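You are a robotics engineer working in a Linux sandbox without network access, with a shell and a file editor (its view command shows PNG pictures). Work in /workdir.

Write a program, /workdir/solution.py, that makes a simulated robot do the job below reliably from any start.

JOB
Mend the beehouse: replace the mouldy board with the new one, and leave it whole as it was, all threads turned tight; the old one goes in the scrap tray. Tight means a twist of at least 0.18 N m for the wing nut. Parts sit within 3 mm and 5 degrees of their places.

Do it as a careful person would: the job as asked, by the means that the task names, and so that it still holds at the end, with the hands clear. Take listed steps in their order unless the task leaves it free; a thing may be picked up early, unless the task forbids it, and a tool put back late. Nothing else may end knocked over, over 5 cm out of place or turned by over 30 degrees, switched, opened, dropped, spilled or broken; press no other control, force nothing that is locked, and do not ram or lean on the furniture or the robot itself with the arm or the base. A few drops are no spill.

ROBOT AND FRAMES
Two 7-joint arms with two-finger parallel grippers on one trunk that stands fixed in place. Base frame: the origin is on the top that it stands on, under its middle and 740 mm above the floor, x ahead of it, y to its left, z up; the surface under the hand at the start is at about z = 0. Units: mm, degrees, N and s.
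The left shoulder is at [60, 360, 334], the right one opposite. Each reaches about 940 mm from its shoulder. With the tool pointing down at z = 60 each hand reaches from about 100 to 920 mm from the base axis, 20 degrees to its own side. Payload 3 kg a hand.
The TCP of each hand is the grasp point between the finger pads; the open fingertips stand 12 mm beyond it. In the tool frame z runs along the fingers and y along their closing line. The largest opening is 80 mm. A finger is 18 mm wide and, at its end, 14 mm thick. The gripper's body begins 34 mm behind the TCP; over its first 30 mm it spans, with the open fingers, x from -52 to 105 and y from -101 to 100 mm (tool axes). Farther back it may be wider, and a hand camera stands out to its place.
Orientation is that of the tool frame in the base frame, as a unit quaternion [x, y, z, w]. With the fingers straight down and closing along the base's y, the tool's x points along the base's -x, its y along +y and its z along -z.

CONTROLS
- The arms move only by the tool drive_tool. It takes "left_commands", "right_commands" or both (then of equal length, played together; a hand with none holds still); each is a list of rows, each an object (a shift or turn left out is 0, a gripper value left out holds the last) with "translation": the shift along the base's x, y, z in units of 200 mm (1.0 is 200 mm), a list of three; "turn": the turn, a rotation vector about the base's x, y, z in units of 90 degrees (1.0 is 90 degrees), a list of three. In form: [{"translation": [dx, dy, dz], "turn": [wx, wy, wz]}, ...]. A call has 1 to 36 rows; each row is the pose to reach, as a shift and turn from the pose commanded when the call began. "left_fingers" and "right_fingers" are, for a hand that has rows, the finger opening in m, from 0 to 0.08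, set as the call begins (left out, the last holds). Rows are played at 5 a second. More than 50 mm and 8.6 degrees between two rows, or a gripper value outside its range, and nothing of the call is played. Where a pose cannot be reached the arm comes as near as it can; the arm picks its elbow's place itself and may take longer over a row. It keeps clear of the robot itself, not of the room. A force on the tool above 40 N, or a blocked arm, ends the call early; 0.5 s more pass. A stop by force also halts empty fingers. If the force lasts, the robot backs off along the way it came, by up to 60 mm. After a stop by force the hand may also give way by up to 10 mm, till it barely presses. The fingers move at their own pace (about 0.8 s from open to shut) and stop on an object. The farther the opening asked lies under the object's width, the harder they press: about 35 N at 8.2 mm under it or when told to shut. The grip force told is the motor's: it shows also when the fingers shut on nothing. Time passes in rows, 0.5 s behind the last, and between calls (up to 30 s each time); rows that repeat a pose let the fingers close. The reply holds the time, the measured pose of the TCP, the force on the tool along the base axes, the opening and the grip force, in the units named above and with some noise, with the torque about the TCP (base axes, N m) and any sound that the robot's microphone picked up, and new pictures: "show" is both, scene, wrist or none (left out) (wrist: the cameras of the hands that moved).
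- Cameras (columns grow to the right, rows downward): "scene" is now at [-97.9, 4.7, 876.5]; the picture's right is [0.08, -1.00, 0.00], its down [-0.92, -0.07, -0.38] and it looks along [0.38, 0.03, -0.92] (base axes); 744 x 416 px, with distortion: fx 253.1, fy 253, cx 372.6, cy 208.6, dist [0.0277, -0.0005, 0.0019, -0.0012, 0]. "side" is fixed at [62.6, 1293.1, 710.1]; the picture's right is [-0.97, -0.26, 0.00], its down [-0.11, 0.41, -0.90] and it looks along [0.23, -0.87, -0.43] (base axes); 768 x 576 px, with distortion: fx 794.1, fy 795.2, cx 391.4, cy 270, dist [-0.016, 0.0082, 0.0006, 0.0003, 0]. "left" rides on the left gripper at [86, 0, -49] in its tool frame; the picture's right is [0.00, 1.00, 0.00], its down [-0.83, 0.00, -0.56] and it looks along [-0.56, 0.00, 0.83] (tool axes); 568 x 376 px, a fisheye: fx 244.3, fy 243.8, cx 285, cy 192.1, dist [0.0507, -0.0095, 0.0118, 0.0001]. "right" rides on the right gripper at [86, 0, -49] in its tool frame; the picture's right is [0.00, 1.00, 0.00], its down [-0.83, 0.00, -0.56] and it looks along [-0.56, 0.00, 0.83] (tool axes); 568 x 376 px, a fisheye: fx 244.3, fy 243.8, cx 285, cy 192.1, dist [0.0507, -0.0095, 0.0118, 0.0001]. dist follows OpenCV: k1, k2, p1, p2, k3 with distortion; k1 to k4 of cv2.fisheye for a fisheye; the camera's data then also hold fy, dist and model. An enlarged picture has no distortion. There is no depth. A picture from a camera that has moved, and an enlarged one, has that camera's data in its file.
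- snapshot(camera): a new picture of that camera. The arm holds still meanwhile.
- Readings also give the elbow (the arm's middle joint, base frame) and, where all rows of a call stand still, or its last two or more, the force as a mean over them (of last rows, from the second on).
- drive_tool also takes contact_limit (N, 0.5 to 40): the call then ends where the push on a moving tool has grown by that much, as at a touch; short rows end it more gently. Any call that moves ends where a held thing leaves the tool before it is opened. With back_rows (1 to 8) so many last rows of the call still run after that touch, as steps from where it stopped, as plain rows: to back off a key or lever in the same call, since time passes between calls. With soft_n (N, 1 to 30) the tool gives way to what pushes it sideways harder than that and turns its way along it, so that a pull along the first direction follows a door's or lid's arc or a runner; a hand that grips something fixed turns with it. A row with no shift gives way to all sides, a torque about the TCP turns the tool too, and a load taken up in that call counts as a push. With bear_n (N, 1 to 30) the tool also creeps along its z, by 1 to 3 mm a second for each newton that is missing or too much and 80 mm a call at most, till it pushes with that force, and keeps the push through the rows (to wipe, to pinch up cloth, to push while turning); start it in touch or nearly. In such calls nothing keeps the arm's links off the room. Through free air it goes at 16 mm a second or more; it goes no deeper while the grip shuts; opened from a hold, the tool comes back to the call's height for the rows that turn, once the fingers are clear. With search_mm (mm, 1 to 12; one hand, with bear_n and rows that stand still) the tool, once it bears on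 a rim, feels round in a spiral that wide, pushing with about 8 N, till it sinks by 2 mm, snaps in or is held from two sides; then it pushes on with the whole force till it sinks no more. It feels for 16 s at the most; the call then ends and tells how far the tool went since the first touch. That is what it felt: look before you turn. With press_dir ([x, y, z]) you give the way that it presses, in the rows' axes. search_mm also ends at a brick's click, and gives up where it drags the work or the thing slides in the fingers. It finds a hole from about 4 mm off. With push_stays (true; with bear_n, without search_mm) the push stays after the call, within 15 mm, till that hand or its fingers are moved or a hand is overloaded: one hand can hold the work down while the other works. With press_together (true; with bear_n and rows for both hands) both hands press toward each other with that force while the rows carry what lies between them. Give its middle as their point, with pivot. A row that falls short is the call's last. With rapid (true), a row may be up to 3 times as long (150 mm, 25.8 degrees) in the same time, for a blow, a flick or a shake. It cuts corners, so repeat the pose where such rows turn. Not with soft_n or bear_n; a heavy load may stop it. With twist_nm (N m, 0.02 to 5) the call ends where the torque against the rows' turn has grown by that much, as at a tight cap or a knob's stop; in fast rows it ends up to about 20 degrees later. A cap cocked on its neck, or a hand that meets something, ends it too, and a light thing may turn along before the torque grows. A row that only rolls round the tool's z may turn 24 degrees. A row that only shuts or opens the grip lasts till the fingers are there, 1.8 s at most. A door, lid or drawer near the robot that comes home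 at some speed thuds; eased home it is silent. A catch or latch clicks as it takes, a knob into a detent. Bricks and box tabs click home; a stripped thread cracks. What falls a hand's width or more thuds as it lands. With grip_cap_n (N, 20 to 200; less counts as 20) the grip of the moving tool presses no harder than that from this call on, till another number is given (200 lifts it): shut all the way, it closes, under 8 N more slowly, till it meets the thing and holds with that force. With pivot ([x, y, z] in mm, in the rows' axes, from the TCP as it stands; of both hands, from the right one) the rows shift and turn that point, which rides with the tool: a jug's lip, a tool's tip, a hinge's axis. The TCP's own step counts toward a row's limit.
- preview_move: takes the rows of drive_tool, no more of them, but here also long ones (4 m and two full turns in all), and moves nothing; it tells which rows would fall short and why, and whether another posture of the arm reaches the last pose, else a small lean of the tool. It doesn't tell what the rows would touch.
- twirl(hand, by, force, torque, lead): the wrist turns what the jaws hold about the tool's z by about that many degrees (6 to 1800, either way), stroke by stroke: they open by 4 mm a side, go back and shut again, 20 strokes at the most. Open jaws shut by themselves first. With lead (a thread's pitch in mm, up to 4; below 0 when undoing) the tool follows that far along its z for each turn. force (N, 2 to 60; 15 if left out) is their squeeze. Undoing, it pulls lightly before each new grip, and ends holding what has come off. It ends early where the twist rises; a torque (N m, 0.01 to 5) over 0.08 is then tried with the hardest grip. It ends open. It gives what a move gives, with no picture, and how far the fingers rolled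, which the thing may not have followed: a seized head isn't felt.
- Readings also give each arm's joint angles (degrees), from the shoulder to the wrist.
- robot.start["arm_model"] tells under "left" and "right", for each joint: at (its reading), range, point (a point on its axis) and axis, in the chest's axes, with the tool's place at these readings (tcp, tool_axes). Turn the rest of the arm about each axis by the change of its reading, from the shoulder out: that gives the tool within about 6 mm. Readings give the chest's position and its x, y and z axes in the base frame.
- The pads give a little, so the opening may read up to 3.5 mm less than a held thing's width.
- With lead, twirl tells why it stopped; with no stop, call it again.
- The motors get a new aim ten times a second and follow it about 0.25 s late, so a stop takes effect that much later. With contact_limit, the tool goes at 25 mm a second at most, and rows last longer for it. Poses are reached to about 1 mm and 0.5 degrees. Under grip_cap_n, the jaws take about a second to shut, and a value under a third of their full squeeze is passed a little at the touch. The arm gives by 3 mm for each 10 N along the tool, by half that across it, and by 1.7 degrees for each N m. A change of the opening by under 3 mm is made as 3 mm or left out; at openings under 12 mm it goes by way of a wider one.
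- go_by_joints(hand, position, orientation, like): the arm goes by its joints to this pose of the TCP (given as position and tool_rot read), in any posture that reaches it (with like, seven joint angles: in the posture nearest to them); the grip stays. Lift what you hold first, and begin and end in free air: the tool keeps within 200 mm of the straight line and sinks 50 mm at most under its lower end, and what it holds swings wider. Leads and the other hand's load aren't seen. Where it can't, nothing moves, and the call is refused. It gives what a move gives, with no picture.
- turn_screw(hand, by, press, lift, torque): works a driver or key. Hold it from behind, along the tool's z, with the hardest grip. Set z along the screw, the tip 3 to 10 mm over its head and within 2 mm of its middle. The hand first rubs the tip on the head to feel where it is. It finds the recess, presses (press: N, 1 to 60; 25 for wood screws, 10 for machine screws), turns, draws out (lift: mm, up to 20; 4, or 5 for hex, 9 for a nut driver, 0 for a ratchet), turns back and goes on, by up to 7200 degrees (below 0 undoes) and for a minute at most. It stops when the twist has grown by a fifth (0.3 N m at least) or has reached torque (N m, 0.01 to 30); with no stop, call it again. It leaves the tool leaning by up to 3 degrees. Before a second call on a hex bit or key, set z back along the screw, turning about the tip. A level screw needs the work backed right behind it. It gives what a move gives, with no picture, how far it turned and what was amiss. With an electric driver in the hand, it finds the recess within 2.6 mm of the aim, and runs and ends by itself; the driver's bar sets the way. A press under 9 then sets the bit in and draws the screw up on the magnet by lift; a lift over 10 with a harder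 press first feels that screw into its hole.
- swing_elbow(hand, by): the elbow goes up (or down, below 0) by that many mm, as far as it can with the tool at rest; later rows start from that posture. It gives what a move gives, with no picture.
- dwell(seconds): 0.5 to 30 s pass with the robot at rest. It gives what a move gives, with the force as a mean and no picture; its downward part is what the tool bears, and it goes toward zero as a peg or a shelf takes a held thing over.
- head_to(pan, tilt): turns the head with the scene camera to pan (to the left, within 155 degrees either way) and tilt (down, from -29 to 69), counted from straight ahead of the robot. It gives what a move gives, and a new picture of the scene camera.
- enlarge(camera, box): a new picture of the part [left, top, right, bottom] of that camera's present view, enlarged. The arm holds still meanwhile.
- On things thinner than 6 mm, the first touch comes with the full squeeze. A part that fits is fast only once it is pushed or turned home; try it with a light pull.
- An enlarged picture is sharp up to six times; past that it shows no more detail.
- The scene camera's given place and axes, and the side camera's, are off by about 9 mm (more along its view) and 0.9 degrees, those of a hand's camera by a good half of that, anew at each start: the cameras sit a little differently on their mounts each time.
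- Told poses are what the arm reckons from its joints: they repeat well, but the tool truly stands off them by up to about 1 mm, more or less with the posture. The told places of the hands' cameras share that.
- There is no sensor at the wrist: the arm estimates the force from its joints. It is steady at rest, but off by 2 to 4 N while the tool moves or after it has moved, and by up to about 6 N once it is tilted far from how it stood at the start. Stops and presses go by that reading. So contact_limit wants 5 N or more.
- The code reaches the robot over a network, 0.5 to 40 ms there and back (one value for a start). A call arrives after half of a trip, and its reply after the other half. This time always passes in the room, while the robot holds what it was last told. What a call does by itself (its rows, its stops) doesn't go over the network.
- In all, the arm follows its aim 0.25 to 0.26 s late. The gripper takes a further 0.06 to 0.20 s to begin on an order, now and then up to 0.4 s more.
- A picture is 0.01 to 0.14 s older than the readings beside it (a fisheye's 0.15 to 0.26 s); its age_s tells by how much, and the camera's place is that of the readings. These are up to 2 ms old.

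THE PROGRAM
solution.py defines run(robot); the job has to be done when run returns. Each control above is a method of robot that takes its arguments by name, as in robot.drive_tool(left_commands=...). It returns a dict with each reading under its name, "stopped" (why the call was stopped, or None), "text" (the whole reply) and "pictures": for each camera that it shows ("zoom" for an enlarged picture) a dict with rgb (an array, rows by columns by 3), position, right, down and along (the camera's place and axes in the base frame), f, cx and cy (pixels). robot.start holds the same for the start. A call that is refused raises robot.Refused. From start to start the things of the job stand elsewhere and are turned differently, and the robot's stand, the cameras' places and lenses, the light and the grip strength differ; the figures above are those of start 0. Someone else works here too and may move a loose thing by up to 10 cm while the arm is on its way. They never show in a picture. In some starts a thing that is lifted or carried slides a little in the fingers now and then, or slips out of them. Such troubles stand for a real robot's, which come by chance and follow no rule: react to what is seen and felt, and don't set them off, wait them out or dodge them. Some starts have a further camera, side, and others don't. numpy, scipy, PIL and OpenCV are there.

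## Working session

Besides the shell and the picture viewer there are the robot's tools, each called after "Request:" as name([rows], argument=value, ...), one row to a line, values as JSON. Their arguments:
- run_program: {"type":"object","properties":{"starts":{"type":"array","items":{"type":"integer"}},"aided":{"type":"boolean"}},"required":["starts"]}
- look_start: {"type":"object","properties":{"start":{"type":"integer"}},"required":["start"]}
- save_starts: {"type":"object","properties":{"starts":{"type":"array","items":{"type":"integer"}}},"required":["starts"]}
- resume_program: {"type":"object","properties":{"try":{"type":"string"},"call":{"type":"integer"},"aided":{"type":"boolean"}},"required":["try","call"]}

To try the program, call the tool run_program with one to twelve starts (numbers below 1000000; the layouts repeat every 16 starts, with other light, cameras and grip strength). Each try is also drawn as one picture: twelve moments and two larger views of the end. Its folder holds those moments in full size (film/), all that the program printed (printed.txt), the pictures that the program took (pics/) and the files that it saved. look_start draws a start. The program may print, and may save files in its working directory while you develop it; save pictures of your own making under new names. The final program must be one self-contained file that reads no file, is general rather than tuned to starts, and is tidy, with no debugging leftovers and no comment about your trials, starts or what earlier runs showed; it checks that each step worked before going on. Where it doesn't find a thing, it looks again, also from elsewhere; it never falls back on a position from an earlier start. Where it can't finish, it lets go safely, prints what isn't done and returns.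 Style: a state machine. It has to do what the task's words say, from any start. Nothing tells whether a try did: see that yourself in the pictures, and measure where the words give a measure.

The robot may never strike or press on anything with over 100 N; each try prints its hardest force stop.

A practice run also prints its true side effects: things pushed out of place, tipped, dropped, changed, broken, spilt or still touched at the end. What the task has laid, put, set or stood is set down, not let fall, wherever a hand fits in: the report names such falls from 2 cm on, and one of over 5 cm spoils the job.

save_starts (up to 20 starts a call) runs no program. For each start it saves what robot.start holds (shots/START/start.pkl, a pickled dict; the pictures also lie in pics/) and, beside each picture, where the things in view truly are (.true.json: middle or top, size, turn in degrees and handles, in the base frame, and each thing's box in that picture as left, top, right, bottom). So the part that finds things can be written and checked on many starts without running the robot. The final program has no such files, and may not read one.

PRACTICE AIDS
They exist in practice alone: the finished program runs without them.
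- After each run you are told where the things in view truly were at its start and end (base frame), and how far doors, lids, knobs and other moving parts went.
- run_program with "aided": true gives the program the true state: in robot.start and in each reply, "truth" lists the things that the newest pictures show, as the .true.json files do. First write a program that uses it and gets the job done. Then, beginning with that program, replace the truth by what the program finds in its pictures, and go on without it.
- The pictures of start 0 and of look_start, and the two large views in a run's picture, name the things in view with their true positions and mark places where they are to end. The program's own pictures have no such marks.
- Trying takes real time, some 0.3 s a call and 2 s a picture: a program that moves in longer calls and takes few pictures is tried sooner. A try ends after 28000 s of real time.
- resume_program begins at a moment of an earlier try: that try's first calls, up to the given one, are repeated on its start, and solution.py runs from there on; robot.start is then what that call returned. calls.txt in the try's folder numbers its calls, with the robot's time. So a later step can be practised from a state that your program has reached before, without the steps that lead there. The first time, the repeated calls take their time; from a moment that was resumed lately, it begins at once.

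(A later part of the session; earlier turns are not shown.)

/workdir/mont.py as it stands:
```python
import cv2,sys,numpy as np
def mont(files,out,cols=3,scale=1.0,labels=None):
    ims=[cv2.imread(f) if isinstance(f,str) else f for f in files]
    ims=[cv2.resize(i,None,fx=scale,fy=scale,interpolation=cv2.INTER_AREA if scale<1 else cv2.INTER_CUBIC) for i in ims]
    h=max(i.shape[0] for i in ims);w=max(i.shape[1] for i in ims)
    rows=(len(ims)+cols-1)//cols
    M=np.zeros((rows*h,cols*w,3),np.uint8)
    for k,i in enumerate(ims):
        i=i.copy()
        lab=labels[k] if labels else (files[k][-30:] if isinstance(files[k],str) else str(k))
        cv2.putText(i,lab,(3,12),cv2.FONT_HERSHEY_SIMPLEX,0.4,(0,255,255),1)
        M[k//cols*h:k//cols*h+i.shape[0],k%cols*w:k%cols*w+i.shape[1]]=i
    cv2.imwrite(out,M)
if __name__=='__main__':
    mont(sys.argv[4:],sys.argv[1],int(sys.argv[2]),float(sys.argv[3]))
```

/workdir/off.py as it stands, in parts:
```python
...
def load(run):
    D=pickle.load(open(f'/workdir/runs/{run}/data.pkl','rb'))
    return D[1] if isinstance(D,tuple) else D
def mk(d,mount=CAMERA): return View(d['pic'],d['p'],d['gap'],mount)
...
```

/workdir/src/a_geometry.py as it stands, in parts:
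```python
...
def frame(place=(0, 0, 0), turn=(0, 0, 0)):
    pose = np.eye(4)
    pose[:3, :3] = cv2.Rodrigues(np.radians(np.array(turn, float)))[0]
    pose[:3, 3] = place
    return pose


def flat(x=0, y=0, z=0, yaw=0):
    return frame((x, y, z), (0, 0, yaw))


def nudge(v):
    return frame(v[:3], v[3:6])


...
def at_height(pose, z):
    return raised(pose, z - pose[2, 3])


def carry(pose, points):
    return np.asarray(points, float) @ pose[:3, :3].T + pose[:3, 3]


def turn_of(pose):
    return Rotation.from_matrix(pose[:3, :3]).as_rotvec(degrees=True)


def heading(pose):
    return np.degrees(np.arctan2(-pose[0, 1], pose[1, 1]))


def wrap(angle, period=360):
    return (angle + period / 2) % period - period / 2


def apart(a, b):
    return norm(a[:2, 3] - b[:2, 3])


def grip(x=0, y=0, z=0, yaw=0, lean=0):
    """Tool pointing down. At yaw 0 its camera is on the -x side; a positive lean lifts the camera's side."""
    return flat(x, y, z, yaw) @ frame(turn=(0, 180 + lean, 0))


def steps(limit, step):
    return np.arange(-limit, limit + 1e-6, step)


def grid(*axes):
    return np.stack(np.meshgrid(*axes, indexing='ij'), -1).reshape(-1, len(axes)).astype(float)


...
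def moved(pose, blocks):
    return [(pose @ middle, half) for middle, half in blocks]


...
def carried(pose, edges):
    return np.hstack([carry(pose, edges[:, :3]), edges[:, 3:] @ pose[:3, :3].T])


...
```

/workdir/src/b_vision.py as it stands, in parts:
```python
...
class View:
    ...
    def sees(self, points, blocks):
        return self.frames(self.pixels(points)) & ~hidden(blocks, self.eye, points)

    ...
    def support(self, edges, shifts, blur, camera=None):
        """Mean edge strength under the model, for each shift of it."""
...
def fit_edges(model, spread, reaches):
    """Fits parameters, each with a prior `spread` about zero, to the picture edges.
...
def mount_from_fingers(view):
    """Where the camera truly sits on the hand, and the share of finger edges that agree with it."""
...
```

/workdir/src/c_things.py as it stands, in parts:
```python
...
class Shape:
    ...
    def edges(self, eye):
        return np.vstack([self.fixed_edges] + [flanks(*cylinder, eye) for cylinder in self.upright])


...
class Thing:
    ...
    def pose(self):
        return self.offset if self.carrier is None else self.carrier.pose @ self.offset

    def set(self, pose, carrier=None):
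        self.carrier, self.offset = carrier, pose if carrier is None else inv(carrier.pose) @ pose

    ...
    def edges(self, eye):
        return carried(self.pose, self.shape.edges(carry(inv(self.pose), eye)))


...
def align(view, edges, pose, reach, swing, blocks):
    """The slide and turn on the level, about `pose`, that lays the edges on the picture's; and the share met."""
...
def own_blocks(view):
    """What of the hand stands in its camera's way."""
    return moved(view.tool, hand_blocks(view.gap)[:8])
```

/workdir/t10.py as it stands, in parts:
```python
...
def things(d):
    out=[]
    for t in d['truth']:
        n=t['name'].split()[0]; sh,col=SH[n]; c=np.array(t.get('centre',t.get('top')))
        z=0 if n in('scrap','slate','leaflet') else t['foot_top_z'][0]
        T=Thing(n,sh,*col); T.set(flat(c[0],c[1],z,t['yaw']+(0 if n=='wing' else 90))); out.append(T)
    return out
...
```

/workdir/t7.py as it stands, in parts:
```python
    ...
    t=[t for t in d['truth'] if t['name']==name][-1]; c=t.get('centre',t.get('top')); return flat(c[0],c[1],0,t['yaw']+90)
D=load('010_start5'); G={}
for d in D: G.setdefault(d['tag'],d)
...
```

```bash
cd /workdir && cat > t11.py <<'EOF'
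from off import *
D=load('010_start11')
print([(i,d['tag']) for i,d in enumerate(D)])
sel=[1,2,3,4,8,9,10,11,12,13,14,15]
mont([D[i]['pic']['rgb'][...,::-1].copy() for i in sel],'v/a.png',3,1.0,[D[i]['tag'] for i in sel])
sel=[22,23,26,27,28,30,31,32,33,46,47,48]
mont([D[i]['pic']['rgb'][...,::-1].copy() for i in sel],'v/b.png',3,1.0,[D[i]['tag'] for i in sel])
EOF
python t11.py
```

```text
[(0, 'fingers'), (1, 'survey'), (2, 'nut'), (3, 'nutheld'), (4, 'nutdown'), (5, 'nut'), (6, 'nutheld'), (7, 'nutdown'), (8, 'pre roof'), (9, 'grip roof'), (10, 'held roof'), (11, 'down roof'), (12, 'house'), (13, 'pre orange'), (14, 'grip orange'), (15, 'held orange'), (16, 'down orange'), (17, 'house'), (18, 'pre green'), (19, 'grip green'), (20, 'held green'), (21, 'down green'), (22, 'house'), (23, 'pre mouldy'), (24, 'grip mouldy'), (25, 'held mouldy'), (26, 'overtray'), (27, 'down tray'), (28, 'pre new'), (29, 'grip new'), (30, 'held new'), (31, 'beside new'), (32, 'over new'), (33, 'on new'), (34, 'pre green'), (35, 'grip green'), (36, 'held green'), (37, 'beside green'), (38, 'over green'), (39, 'on green'), (40, 'pre orange'), (41, 'grip orange'), (42, 'held orange'), (43, 'beside orange'), (44, 'over orange'), (45, 'on orange'), (46, 'pre roof'), (47, 'grip roof'), (48, 'beside roof'), (49, 'over roof'), (50, 'on roof'), (51, 'pre nut'), (52, 'grip nut'), (53, 'over nut'), (54, 'nut done'), (55, 'pre nut'), (56, 'grip nut'), (57, 'over nut'), (58, 'nut done')]
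```

View /workdir/v/a.png

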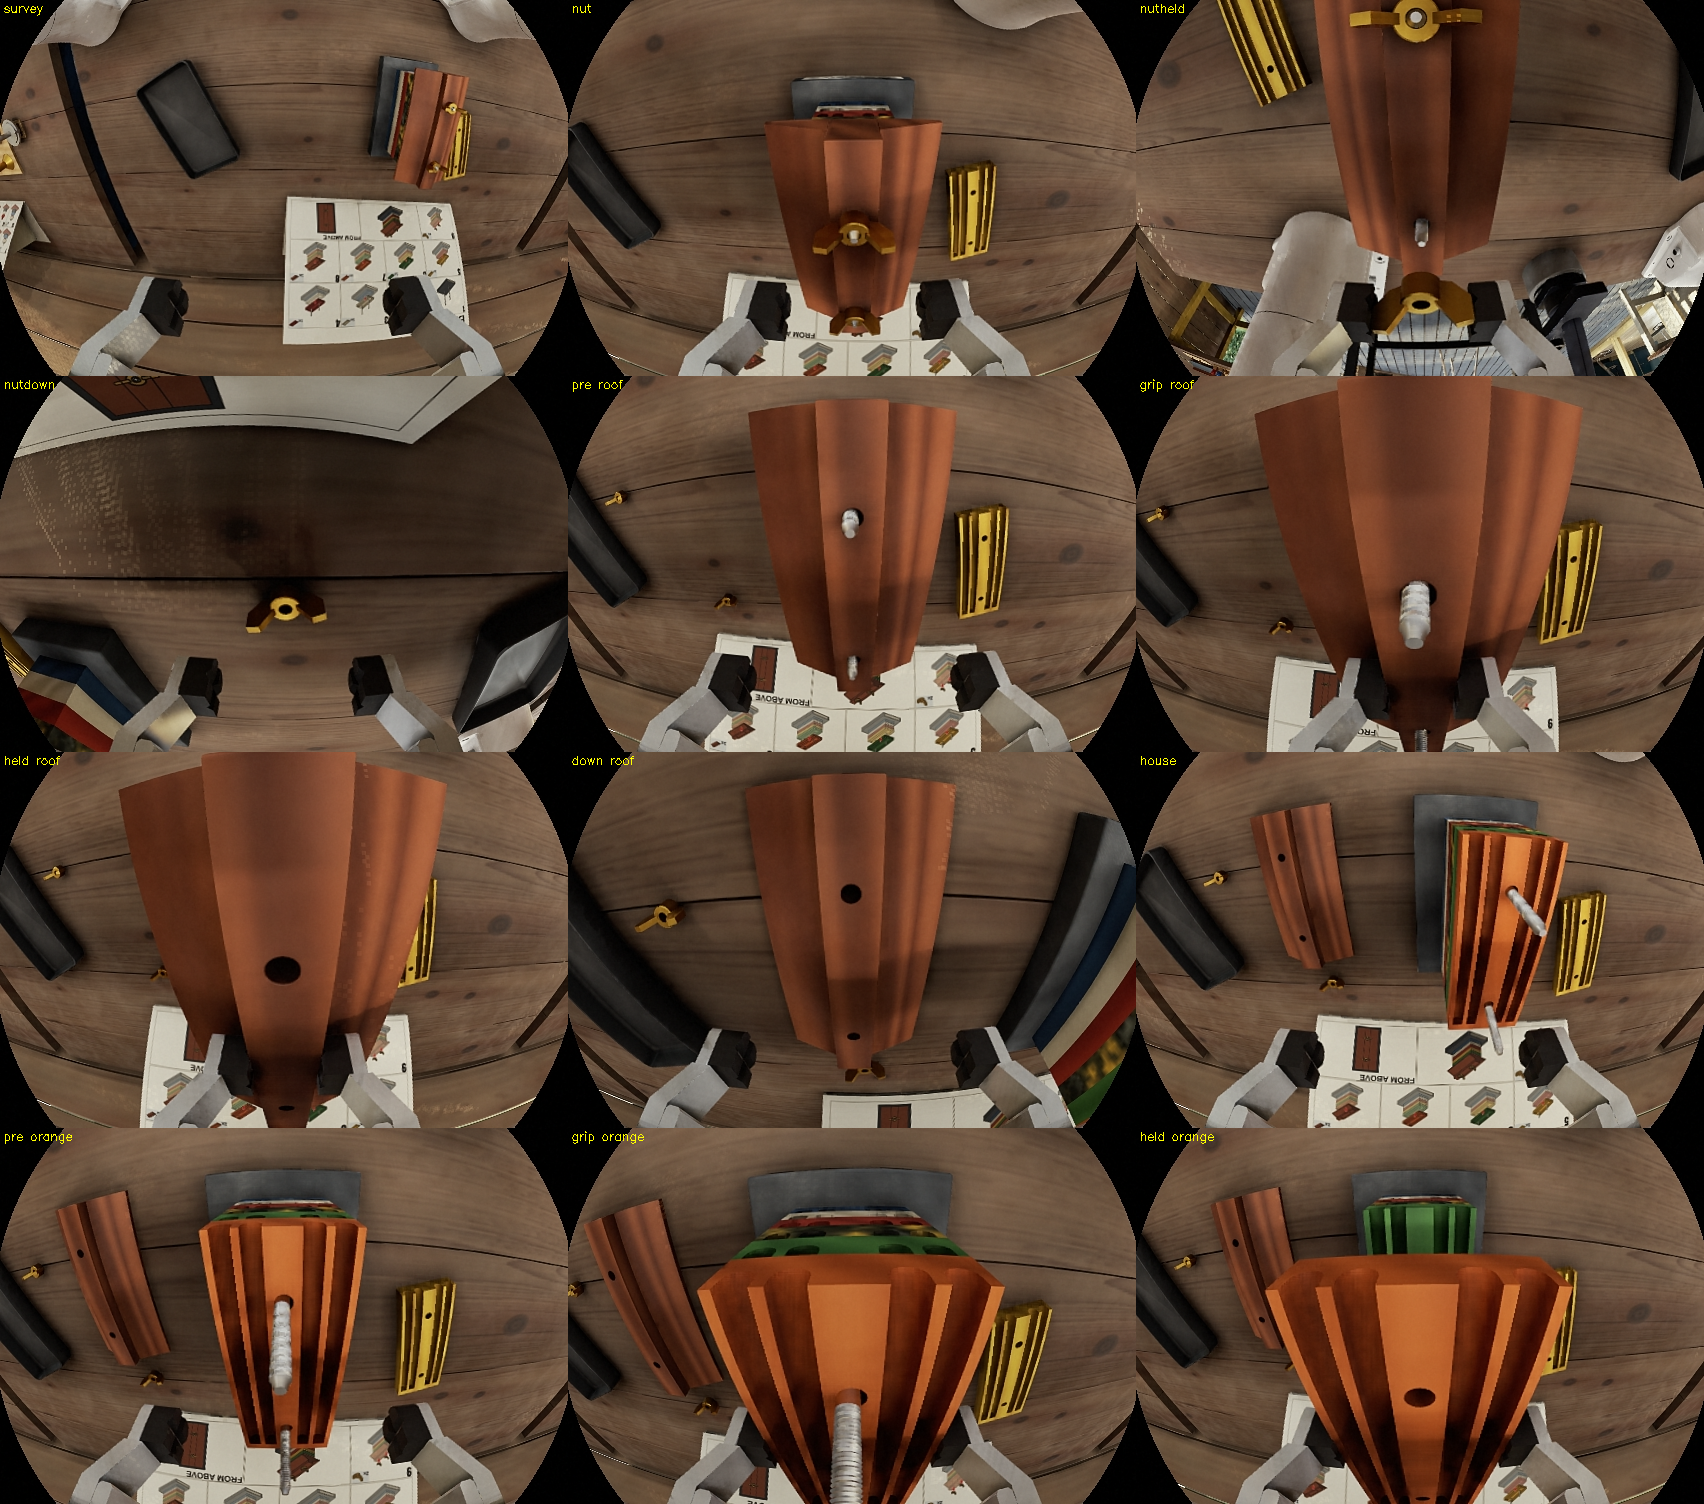

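View /workdir/v/b.png

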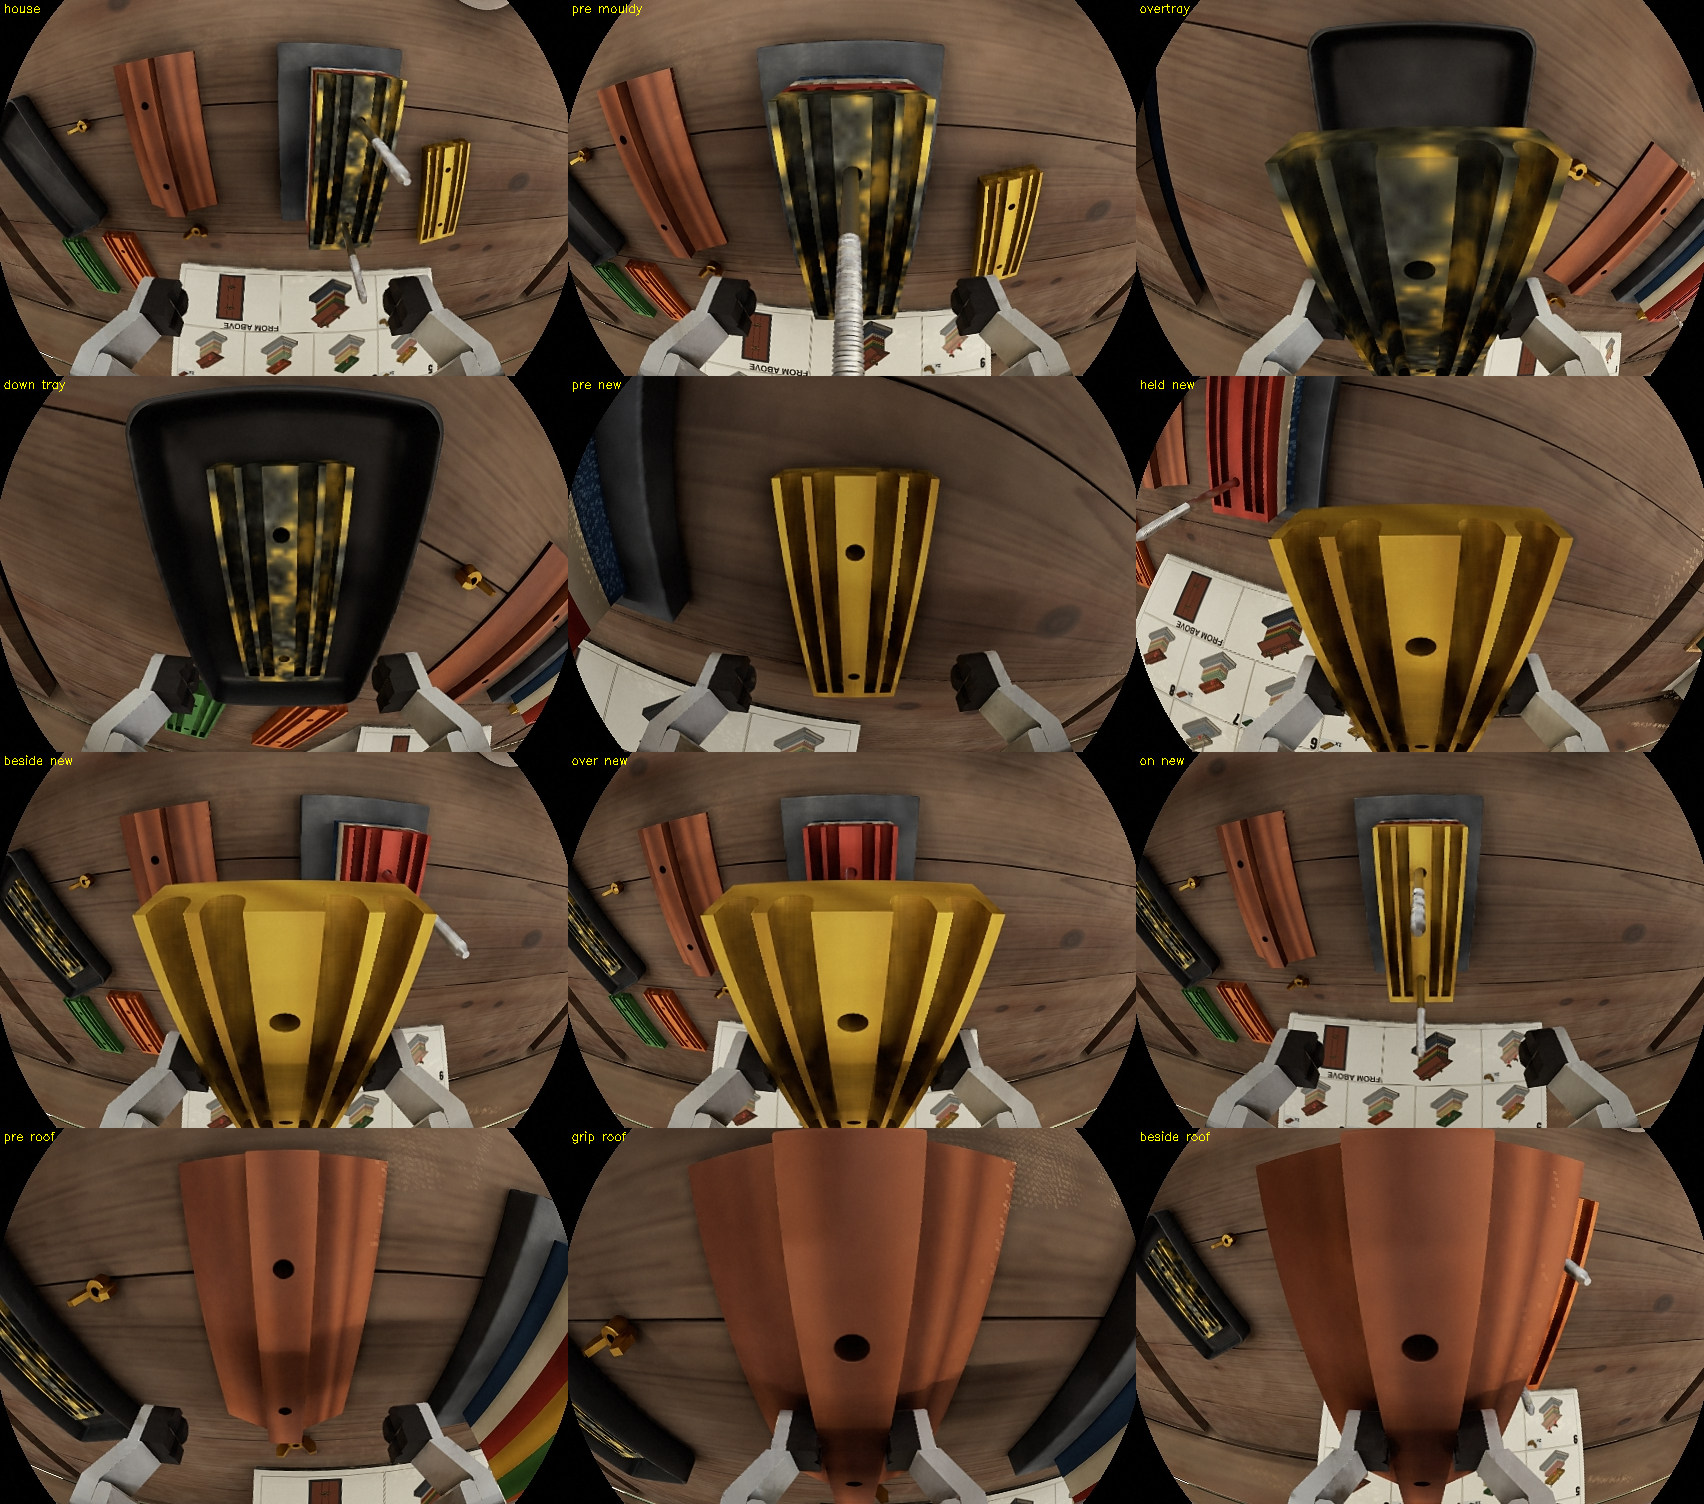

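```bash
cd /workdir && cat > t12.py <<'EOF'
from t10 import *
rng=np.random.default_rng(0)
for run in ['010_start1','010_start5','010_start11','010_start13']:
    s=int(run.split('start')[1]); D=load(run); mount,sh=mount_from_fingers(mk(D[0]))
    print(run,'mount',(mount[:3,3]-CAMERA[:3,3]),turn_of(inv(CAMERA)@mount),sh)
    for i,d in enumerate(D):
        tag=d['tag'].split()
        if tag[0] not in('pre','nut','nutdown','down','house','on') : continue
        v=mk(d,mount); TT=things(d)
        blocks=own_blocks(v)+[b for T in TT for b in T.blocks()]
        name={'roof':'nest','nut':'wing','nutdown':'wing','done':'wing','tray':'scrap','house':'slate'}.get(tag[-1],tag[-1])
        c=[T for T in TT if T.name==name]
        if not c: print(i,tag,'no truth',[T.name for T in TT]); continue
        T=min(c,key=lambda T:apart(T.pose,v.tool)); tr=T.pose
        P=tr@flat(*rng.uniform(-5,5,2),0,rng.uniform(-4,4)*(3 if name=='wing' else 1)); T.set(P)
        blocks=own_blocks(v)+[b for U in TT for b in U.blocks()]
        t=time.time(); cor,sh=align(v,T.edges(v.eye),P,8,15 if name=='wing' else 6,blocks); P=cor@P
        print(i,d['tag'],np.r_[P[:2,3]-tr[:2,3],wrap(heading(P)-heading(tr),180)],round(sh,2),round(time.time()-t,2))
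EOF
python t12.py
```

```text
010_start1 mount [-0.58  5.43  3.24] [ 0.13 -0.15 -0.31] 0.8867924528301887
2 nut [ 0.01 -0.69 -0.4 ] 0.69 0.16
4 nutdown [-0.72 -0.3  -0.35] 0.79 0.22
5 nut [-0.69 -0.62 -0.33] 0.7 0.15
7 nutdown [-0.29  0.22 -0.25] 0.93 0.15
8 pre roof [ 0.35 -0.84  0.09] 0.89 0.28
11 down roof [ 0.43 -0.34  0.06] 0.94 0.3
12 house [ 0.63 -0.63 -0.03] 0.68 0.27
13 pre orange [ 0.38 -0.99  0.04] 0.87 0.39
16 down orange [ 0.19 -0.47  0.11] 0.85 0.37
17 house [ 0.23 -0.94  0.02] 0.65 0.32
18 pre green [ 0.2  -0.65 -0.04] 0.92 0.34Traceback (most recent call last):
  File "/workdir/t12.py", line 9, in <module>
    v=mk(d,mount); TT=things(d)
                      ~~~~~~^^^
  File "/workdir/t10.py", line 8, in things
    n=t['name'].split()[0]; sh,col=SH[n]; c=np.array(t.get('centre',t.get('top')))
                                   ~~^^^
KeyError: 'bowl'
```

```bash
cd /workdir && sed -i "s/        n=t\['name'\].split()\[0\]; sh,col=SH\[n\]; c=/        n=t['name'].split()[0]\n        if n not in SH: print('  ?',t['name'],t.get('centre'));continue\n        sh,col=SH[n]; c=/" t10.py && python t12.py | paste - - | cut -c1-170
```

```text
010_start1 mount [-0.58  5.43  3.24] [ 0.13 -0.15 -0.31] 0.8867924528301887	2 nut [ 0.01 -0.69 -0.4 ] 0.69 0.21
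4 nutdown [-0.72 -0.3  -0.35] 0.79 0.2	5 nut [-0.69 -0.62 -0.33] 0.7 0.14
7 nutdown [-0.29  0.22 -0.25] 0.93 0.18	8 pre roof [ 0.35 -0.84  0.09] 0.89 0.39
11 down roof [ 0.43 -0.34  0.06] 0.94 0.33	12 house [ 0.63 -0.63 -0.03] 0.68 0.24
13 pre orange [ 0.38 -0.99  0.04] 0.87 0.41	16 down orange [ 0.19 -0.47  0.11] 0.85 0.38
17 house [ 0.23 -0.94  0.02] 0.65 0.31	18 pre green [ 0.2  -0.65 -0.04] 0.92 0.35
  ? bowl base [215.0, -770.0, 61.0]	21 down green [ 0.25 -0.24 -0.05] 0.86 0.37
22 house [ 0.21 -0.91 -0.01] 0.83 0.33	23 pre mouldy [ 0.21 -0.41 -0.  ] 0.78 0.37
27 down tray [ 1.37 -1.07 -0.87] 0.6 0.28	28 pre new [-0.64  0.21 -0.18] 0.72 0.39
33 on new [ 0.54 -1.1  -0.19] 0.96 0.3	  ? bowl base [215.0, -770.0, 61.0]
34 pre green [ 0.07 -0.46 -0.02] 0.83 0.38	39 on green [ 0.59 -0.49  0.26] 0.95 0.35
40 pre orange [ 0.24 -0.64  0.1 ] 0.83 0.28	45 on orange [0.41 0.03 0.06] 0.87 0.26
46 pre roof [ 0.3  -0.5   0.06] 0.87 0.27	50 on roof [ 0.96 -0.29  0.03] 0.85 0.27
51 pre nut [-0.44 -0.59 -0.43] 0.85 0.21	54 nut done [-0.53  0.03 -0.37] 0.8 0.18
55 pre nut [-0.19  0.16 -0.49] 0.9 0.15	58 nut done [ 0.22 -0.15  0.06] 0.81 0.15
010_start5 mount [1.84 4.12 1.43] [-0.43  0.1   0.09] 0.9748427672955975	2 nut [-0.58 -0.09 -0.2 ] 0.75 0.15
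4 nutdown [-0.13  0.49  0.35] 0.86 0.15	5 nut [-0.28 -0.46  0.92] 0.62 0.16
7 nutdown [0.23 0.42 0.45] 0.92 0.17	8 pre roof [ 0.4  -0.09  0.31] 0.92 0.27
11 down roof [ 0.1  -0.24  0.13] 0.97 0.3	12 house [0.64 0.23 0.42] 0.69 0.25
13 pre orange [ 0.49 -0.21  0.25] 0.88 0.29	16 down orange [-0.1  -0.25  0.18] 0.95 0.29
17 house [0.19 0.06 0.29] 0.77 0.34	18 pre green [ 0.45 -0.6   0.27] 0.9 0.27
21 down green [ 0.19 -0.15  0.31] 1.0 0.27	22 house [ 0.4  -0.25  0.37] 0.75 0.23
23 pre mouldy [ 0.18 -0.56  0.26] 0.85 0.25	27 down tray [ 1.37 -0.21  0.66] 0.69 0.19
28 pre new [-0.05 -0.03 -0.39] 0.93 0.27	33 on new [-0.2  -0.55 -0.23] 0.98 0.22
34 pre green [0.18 0.03 0.27] 1.0 0.27	39 on green [ 0.29 -0.17  0.22] 0.96 0.24
40 pre orange [-0.29 -0.52  0.16] 0.99 0.28	45 on orange [ 0.44 -0.74  0.07] 0.94 0.33
46 pre roof [ 0.24 -0.05  0.13] 0.98 0.37	50 on roof [-0.75 -0.37  0.12] 0.92 0.34
51 pre nut [ 0.14  0.46 -0.2 ] 0.93 0.2	54 nut done [-0.33  0.72  0.88] 0.87 0.21
55 pre nut [0.39 0.59 0.59] 0.96 0.2	58 nut done [ 0.69  0.34 -0.16] 0.87 0.21
010_start11 mount [-5.51  0.19  9.4 ] [-0.12 -0.03  0.36] 0.89937106918239	2 nut [-0.68  0.4   0.18] 0.87 0.19
4 nutdown [-0.22  0.96  0.11] 0.91 0.19	5 nut [-1.08  0.05 -0.15] 0.78 0.22
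7 nutdown [-0.13  0.93  0.06] 0.96 0.21	8 pre roof [ 0.06 -0.18  0.32] 0.93 0.32
11 down roof [0.07 0.64 0.21] 0.9 0.28	12 house [0.17 0.19 0.27] 0.85 0.23
13 pre orange [0.05 0.7  0.28] 0.88 0.27	16 down orange [0.15 0.56 0.2 ] 0.7 0.27
17 house [ 0.28 -0.01  0.23] 0.94 0.22	18 pre green [-0.05  0.47  0.3 ] 0.87 0.31
21 down green [0.49 0.04 0.25] 0.7 0.27	22 house [0.16 0.09 0.23] 0.9 0.23
23 pre mouldy [-0.06 -0.2   0.26] 0.82 0.26	27 down tray [ 1.73 -0.09 -0.2 ] 0.74 0.2
28 pre new [ 0.26  0.41 -0.27] 0.91 0.34	33 on new [ 0.59 -0.4  -0.19] 0.97 0.27
34 pre green [ 0.46 -0.69  0.26] 0.87 0.3	39 on green [-0.07 -0.08  0.1 ] 0.92 0.29
40 pre orange [0.12 0.23 0.21] 0.8 0.27	45 on orange [ 0.5  -0.15  0.08] 0.97 0.27
46 pre roof [0.25 0.47 0.2 ] 0.91 0.28	50 on roof [-0.1   0.17  0.25] 0.91 0.32
51 pre nut [0.4  0.85 0.23] 0.88 0.15	54 nut done [0.06 0.91 0.58] 0.91 0.15
55 pre nut [ 0.33  0.73 -0.02] 0.94 0.15	58 nut done [ 0.53 -0.06  0.24] 0.84 0.15
010_start13 mount [-1.43 -3.26 -7.49] [-0.12 -0.01  0.01] 0.9874213836477987	2 nut [-0.77 -0.31  0.21] 0.74 0.17
4 nutdown [ 0.5   0.36 -0.31] 0.91 0.2	5 nut [-1.   -0.25  0.48] 0.88 0.19
7 nutdown [ 0.7  -0.13  0.5 ] 0.94 0.2	8 pre roof [-0.23 -0.63  0.16] 0.9 0.38
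11 down roof [-0.17 -0.15  0.1 ] 0.93 0.36	12 house [-0.59 -0.66  0.16] 0.76 0.32
13 pre orange [-0.15 -0.55  0.12] 0.98 0.35	16 down orange [0.55 0.05 0.23] 0.84 0.3
17 house [-0.57 -0.85  0.06] 0.73 0.26	18 pre green [-0.42 -0.14  0.12] 0.94 0.28
21 down green [0.21 0.35 0.17] 0.99 0.29	22 house [ 0.04 -0.66 -0.22] 0.83 0.25
23 pre mouldy [-0.12  0.19  0.16] 0.89 0.34	27 down tray [ 0.71 -1.09  0.11] 0.65 0.21
28 pre new [-0.02 -0.66 -0.15] 0.99 0.16	33 on new [-0.22 -0.48  0.01] 0.97 0.13
34 pre green [0.69 0.22 0.12] 1.0 0.24	39 on green [ 1.92 -0.51 -0.57] 0.89 0.13
40 pre orange [ 0.33 -0.04  0.21] 1.0 0.23	45 on orange [1.48 0.33 0.11] 0.86 0.13
46 pre roof [-0.28 -0.02  0.12] 0.98 0.24	50 on roof [ 0.4  -1.53 -0.07] 0.97 0.12
51 pre nut [0.52 0.28 0.22] 0.93 0.14	
```

```bash
cd /workdir && cat >> src/c_things.py <<'EOF'


def fit_in_hand(view, shape, pose, reach):
    """The pose of a held part that may have slid or tipped between the pads; and the share of edges met."""
    def edges_at(placed):
        edges = carried(placed, shape.edges(carry(inv(placed), view.eye)))
        return edges[view.sees(edges[:, :3], own_blocks(view) + moved(placed, shape.blocks))]

    best = pose, -1
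    shifts = grid(steps(reach, .75), [0], steps(reach, .75)) @ view.tool[:3, :3].T
    for tip in steps(reach, 1):
        tipped = view.tool @ frame(turn=(0, tip, 0)) @ inv(view.tool) @ pose
        edges = edges_at(tipped)
        if len(edges) >= 20:
            scores = view.support(edges, shifts, 1.5)
            if scores.max() > best[1]:
                best = frame(shifts[scores.argmax()]) @ tipped, scores.max()
    if best[1] < 0:
        return pose, 0
    local = carried(inv(view.tool), edges_at(best[0]))
    x, share = fit_edges(lambda x: [(view, view.camera, carried(view.tool @ nudge(x), local))],
                         (2, .5, 2, .2, 2, .2), (4, 3, 2))
    return view.tool @ nudge(x) @ inv(view.tool) @ best[0], share
EOF
cat > t13.py <<'EOF'
from t10 import *
rng=np.random.default_rng(0)
for run in ['010_start1','010_start5','010_start11','010_start13']:
    s=int(run.split('start')[1]); D=load(run); mount,sh=mount_from_fingers(mk(D[0]))
    print(run)
    for i,d in enumerate(D):
        tag=d['tag'].split()
        if tag[0] not in('held','beside','over','nutheld') : continue
        v=mk(d,mount); TT=things(d)
        name={'roof':'nest','nut':'wing','nutheld':'wing'}.get(tag[-1],tag[-1])
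        c=[T for T in TT if T.name==name]
        if not c: print(i,tag,'no truth',[T.name for T in TT]); continue
        T=min(c,key=lambda T:apart(T.pose,v.tool)); tr=T.pose
        off={'nest':(0,0,-32),'wing':(0,0,-15)}.get(name,(12.7,0,-14))
        nom=v.tool@inv(grip())@flat(*off,90 if name=='wing' else 0)
        P=v.tool@nudge([rng.uniform(-4,4),0,rng.uniform(-3,3),0,rng.uniform(-4,4),0])@inv(v.tool)@nom
        t=time.time(); P,sh=fit_in_hand(v,T.shape,P,7); T.set(P); t=time.time()-t
        r=inv(nom)@P; out=f"{i} {d['tag']:14s} hand {r[:3,3]} {turn_of(r)} {sh:.2f} {t:.1f}s"
        if tag[0] in('beside','over'):
            H=[U for U in TT if U.name=='slate']
            if H:
                H=H[0]; trh=H.pose; S=[U for U in TT if U.name in('red','new','green','orange','white','blue','nest') and U is not T and apart(U.pose,trh)<5]
                top=max(S,key=lambda U:U.pose[2,3])
                for U in S: U.set(at_height(trh,U.pose[2,3]),H)
                H.set(trh@flat(*rng.uniform(-4,4,2),0,rng.uniform(-3,3)))
                blocks=own_blocks(v)+[b for U in TT for b in U.blocks()]
                cor,sh=align(v,np.vstack([H.edges(v.eye),top.edges(v.eye)]),H.pose,7,5,blocks); P=cor@H.pose
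                out+=f"   house {np.r_[P[:2,3]-trh[:2,3],wrap(heading(P)-heading(trh),180)]} {sh:.2f}"
        print(out)
EOF
python t13.py
```

```text
010_start1
3 nutheld        hand [-0.01 -5.45 -5.14] [-0.53  0.01  0.  ] 0.72 0.2s
6 nutheld        hand [-0.15  1.07  0.33] [2.47 0.05 0.02] 0.68 0.2s
10 held roof      hand [-0.06 -0.13 -0.1 ] [ 0.19 -0.16  0.13] 0.89 0.3s
15 held orange    hand [-0.21 -0.21  0.8 ] [ 0.05 -0.03  0.05] 0.95 0.3s
20 held green     hand [ 0.55 -0.25  0.45] [ 0.04 -0.03 -0.11] 0.95 0.3s
25 held mouldy    hand [-0.56 -0.22 -2.47] [ 0.07  3.15 -0.03] 0.85 0.3s
30 held new       hand [-0.07 -0.21  1.12] [ 0.03 -0.29 -0.03] 0.89 0.3s
31 beside new     hand [-0.2  -0.23  1.13] [ 0.01 -0.16 -0.04] 0.89 0.3s   house [ 0.5  -0.13  0.53] 0.82
32 over new       hand [-0.16 -0.24  1.12] [-0.01 -0.2  -0.03] 0.94 0.3s   house [ 0.73 -1.26 -0.24] 0.89
  ? bowl base [215.0, -770.0, 61.0]
36 held green     hand [ 1.01 -0.22  0.9 ] [ 0.   -0.11  0.08] 0.92 0.3s
37 beside green   hand [ 1.   -0.23  0.94] [-0.   -0.04  0.08] 0.92 0.4s   house [0.41 0.2  0.35] 0.60
38 over green     hand [ 1.05 -0.22  0.92] [ 0.01 -0.06  0.07] 0.96 0.4s   house [ 0.31 -0.93 -0.85] 0.69
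42 held orange    hand [-0.18 -0.24  0.68] [ 0.01 -0.28 -0.19] 0.94 0.4s
43 beside orange  hand [-0.21 -0.26  0.7 ] [ 0.01 -0.23 -0.21] 0.93 0.4s   house [ 0.96 -0.34  0.43] 0.74
44 over orange    hand [-0.15 -0.27  0.67] [-0.   -0.27 -0.21] 0.94 0.3s   house [-0.99 -1.15 -0.12] 0.72
48 beside roof    hand [ 0.89 -0.22 -3.53] [-0.01 -0.29  0.03] 0.91 0.3s   house [0.45 0.26 0.46] 0.72
49 over roof      hand [ 0.93 -0.2  -3.53] [ 0.06 -0.26  0.03] 0.92 0.3s   house [-0.48  3.64 -0.  ] 0.00
53 over nut       hand [ 0.08 -3.49 -2.06] [-0.36  0.01  0.01] 0.54 0.2s   house [-0.29  0.21 -0.06] 0.75
57 over nut       hand [-0.13 -1.73 -0.69] [-0.11  0.07  0.03] 0.75 0.2s   house [-0.52  0.98 -0.33] 0.62
010_start5
3 nutheld        hand [-0.11 -2.75 -2.75] [-2.19  0.04  0.02] 0.64 0.2s
6 nutheld        hand [-0.16 -0.01 -0.08] [1.08 0.08 0.03] 0.84 0.2s
10 held roof      hand [ 0.23 -0.18  0.21] [ 0.06 -0.2   0.31] 0.89 0.3s
15 held orange    hand [ 0.62 -0.13  0.43] [0.1  0.08 0.24] 0.95 0.3s
20 held green     hand [ 0.45 -0.15  0.86] [0.05 0.11 0.29] 0.95 0.3s
25 held mouldy    hand [ 0.23 -0.17  0.9 ] [0.02 0.15 0.23] 0.88 0.3s
30 held new       hand [-0.07 -0.23  0.13] [-0.01 -0.09 -0.13] 0.89 0.3s
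31 beside new     hand [-0.21 -0.22  0.12] [ 0.03  0.08 -0.13] 0.92 0.3s   house [0.25 0.51 0.56] 0.84
32 over new       hand [-0.27 -0.24  0.12] [-0.03  0.07 -0.13] 0.95 0.3s   house [ 0.22 -0.09  0.02] 0.84
36 held green     hand [ 0.67 -0.17  0.79] [-0.05 -0.01  0.14] 0.93 0.3s
37 beside green   hand [ 0.57 -0.2   0.75] [-0.04  0.09  0.12] 0.95 0.3s   house [-0.37  0.79 -0.11] 0.69
38 over green     hand [ 0.54 -0.22  0.76] [-0.06  0.09  0.13] 0.94 0.3s   house [-0.28 -0.18 -0.77] 0.73
42 held orange    hand [ 0.54 -0.15  0.69] [0.07 0.08 0.09] 0.97 0.3s
43 beside orange  hand [ 0.5  -0.17  0.59] [0.09 0.17 0.07] 0.94 0.3s   house [1.1  1.16 0.39] 0.76
44 over orange    hand [ 0.47 -0.19  0.59] [0.09 0.19 0.06] 0.95 0.3s   house [-1.06  0.51  0.03] 0.48
48 beside roof    hand [ 0.35 -0.2   0.88] [0.05 0.11 0.13] 0.89 0.3s   house [0.54 1.13 0.02] 0.87
49 over roof      hand [ 0.36 -0.18  0.92] [0.06 0.09 0.17] 0.88 0.3s   house [0.43 0.56 0.34] 0.84
53 over nut       hand [-0.15 -2.92 -2.14] [-1.72  0.03  0.01] 0.75 0.2s   house [0.39 0.94 0.13] 0.69
57 over nut       hand [-0.22 -0.65 -0.2 ] [-0.07  0.08  0.03] 0.77 0.2s   house [-0.5   1.6  -0.25] 0.66
010_start11
3 nutheld        hand [ 0.02 -4.73 -3.94] [-2.66  0.04  0.02] 0.53 0.2s
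6 nutheld        hand [ 0.03  1.77 -0.78] [10.48  0.02  0.  ] 0.55 0.2s
10 held roof      hand [-0.19 -0.05  0.69] [ 0.18 -0.12  0.39] 0.85 0.3s
15 held orange    hand [-0.4  -0.05  1.02] [ 0.02 -0.13  0.29] 0.90 0.3s
20 held green     hand [-0.36 -0.05  0.77] [-0.01 -0.13  0.36] 0.89 0.3s
25 held mouldy    hand [-0.2  -0.07  1.03] [-0.01 -0.07  0.32] 0.90 0.3s
30 held new       hand [ 0.27 -0.1   0.88] [ 0.1  -0.18 -0.11] 0.86 0.3s
31 beside new     hand [ 0.26 -0.13  0.84] [ 0.07 -0.15 -0.12] 0.91 0.3s   house [0.32 0.61 0.56] 0.89
32 over new       hand [ 0.26 -0.13  0.84] [ 0.07 -0.14 -0.12] 0.91 0.3s   house [0.2  0.46 0.48] 0.88
36 held green     hand [-0.13 -0.1   0.86] [ 0.02  0.05 -0.03] 0.84 0.3s
37 beside green   hand [-0.09 -0.13  0.85] [ 0.03  0.05 -0.04] 0.91 0.3s   house [0.48 0.62 0.11] 0.81
38 over green     hand [-0.1  -0.13  0.86] [ 0.02  0.06 -0.05] 0.90 0.3s   house [0.4  0.69 0.15] 0.74
42 held orange    hand [-0.09 -0.13  1.11] [ 0.03  0.03 -0.05] 0.89 0.3s
43 beside orange  hand [-0.11 -0.14  1.12] [ 0.03  0.05 -0.08] 0.88 0.3s   house [ 0.6   0.03 -0.54] 0.66
44 over orange    hand [-0.11 -0.14  1.11] [ 0.04  0.06 -0.08] 0.88 0.3s   house [0.61 0.77 0.17] 0.65
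48 beside roof    hand [ 0.12 -0.06  0.62] [0.15 0.06 0.09] 0.90 0.3s   house [0.72 1.3  0.07] 0.74
49 over roof      hand [ 0.13 -0.05  0.66] [0.17 0.03 0.09] 0.90 0.3s   house [ 1.24  3.31 -2.61] 0.00
53 over nut       hand [ 0.04 -3.85 -2.07] [-2.14  0.02  0.01] 0.55 0.3s   house [-0.38  1.47  0.26] 0.76
57 over nut       hand [ 0.05 -2.23 -1.46] [-0.67  0.05  0.02] 0.68 0.3s   house [-0.17  1.82 -0.  ] 0.77
010_start13
3 nutheld        hand [ 0.3  -2.29 -2.85] [-0.69  0.06  0.03] 0.75 0.2s
6 nutheld        hand [ 0.34 -4.13 -3.78] [-2.54  0.03  0.02] 0.81 0.2s
10 held roof      hand [-0.31 -0.04 -0.22] [ 0.12 -0.03  0.15] 0.91 0.3s
15 held orange    hand [ 0.14 -0.06  0.15] [0.01 0.43 0.15] 0.94 0.3s
20 held green     hand [ 0.11 -0.1   0.39] [-0.09  0.42  0.1 ] 0.95 0.3s
25 held mouldy    hand [-0.32 -0.09 -0.26] [-0.04  0.3   0.08] 0.93 0.3s
30 held new       hand [ 1.6  -0.19  5.9 ] [-0.02  3.79 -0.06] 0.34 0.2s
31 beside new     hand [ 3.24 -0.18  5.61] [-0.    2.61  0.05] 0.31 0.2s   house [0.05 0.01 0.23] 0.71
32 over new       hand [5.15 0.11 8.16] [-0.04  6.2   0.02] 0.34 0.2s   house [-0.48  0.34  0.21] 0.78
36 held green     hand [4.45 0.03 4.49] [0.   2.99 0.03] 0.26 0.2s
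37 beside green   hand [-10.65   0.11  -6.17] [ 0.01  1.96 -0.04] 0.29 0.2s   house [-0.81 -0.87 -0.18] 0.72
38 over green     hand [2.03 0.02 3.11] [-0.01  2.48  0.  ] 0.24 0.2s   house [-0.55  0.07  0.08] 0.74
42 held orange    hand [4.16 0.13 7.68] [-0.04  1.54  0.07] 0.32 0.2s
43 beside orange  hand [4.76 0.23 5.29] [0.03 2.28 0.01] 0.37 0.2s   house [-0.05  0.48  0.36] 0.78
44 over orange    hand [ 2.11 -0.12  2.18] [-0.01  2.87 -0.02] 0.19 0.2s   house [-0.66  0.15  0.28] 0.83
48 beside roof    hand [ 6.5  -0.12  2.99] [ 0.07 -3.11  0.21] 0.36 0.2s   house [ 0.37 -0.3   0.43] 0.94
49 over roof      hand [-7.58 -0.63 -3.03] [-0.09  4.06 -0.04] 0.34 0.3s   house [-3.81 -2.69  2.3 ] 0.00
53 over nut       hand [ 0.    1.73 -0.33] [-2.22 -0.    0.  ] 0.00 0.0s   house [0.1  0.93 0.14] 0.73
```

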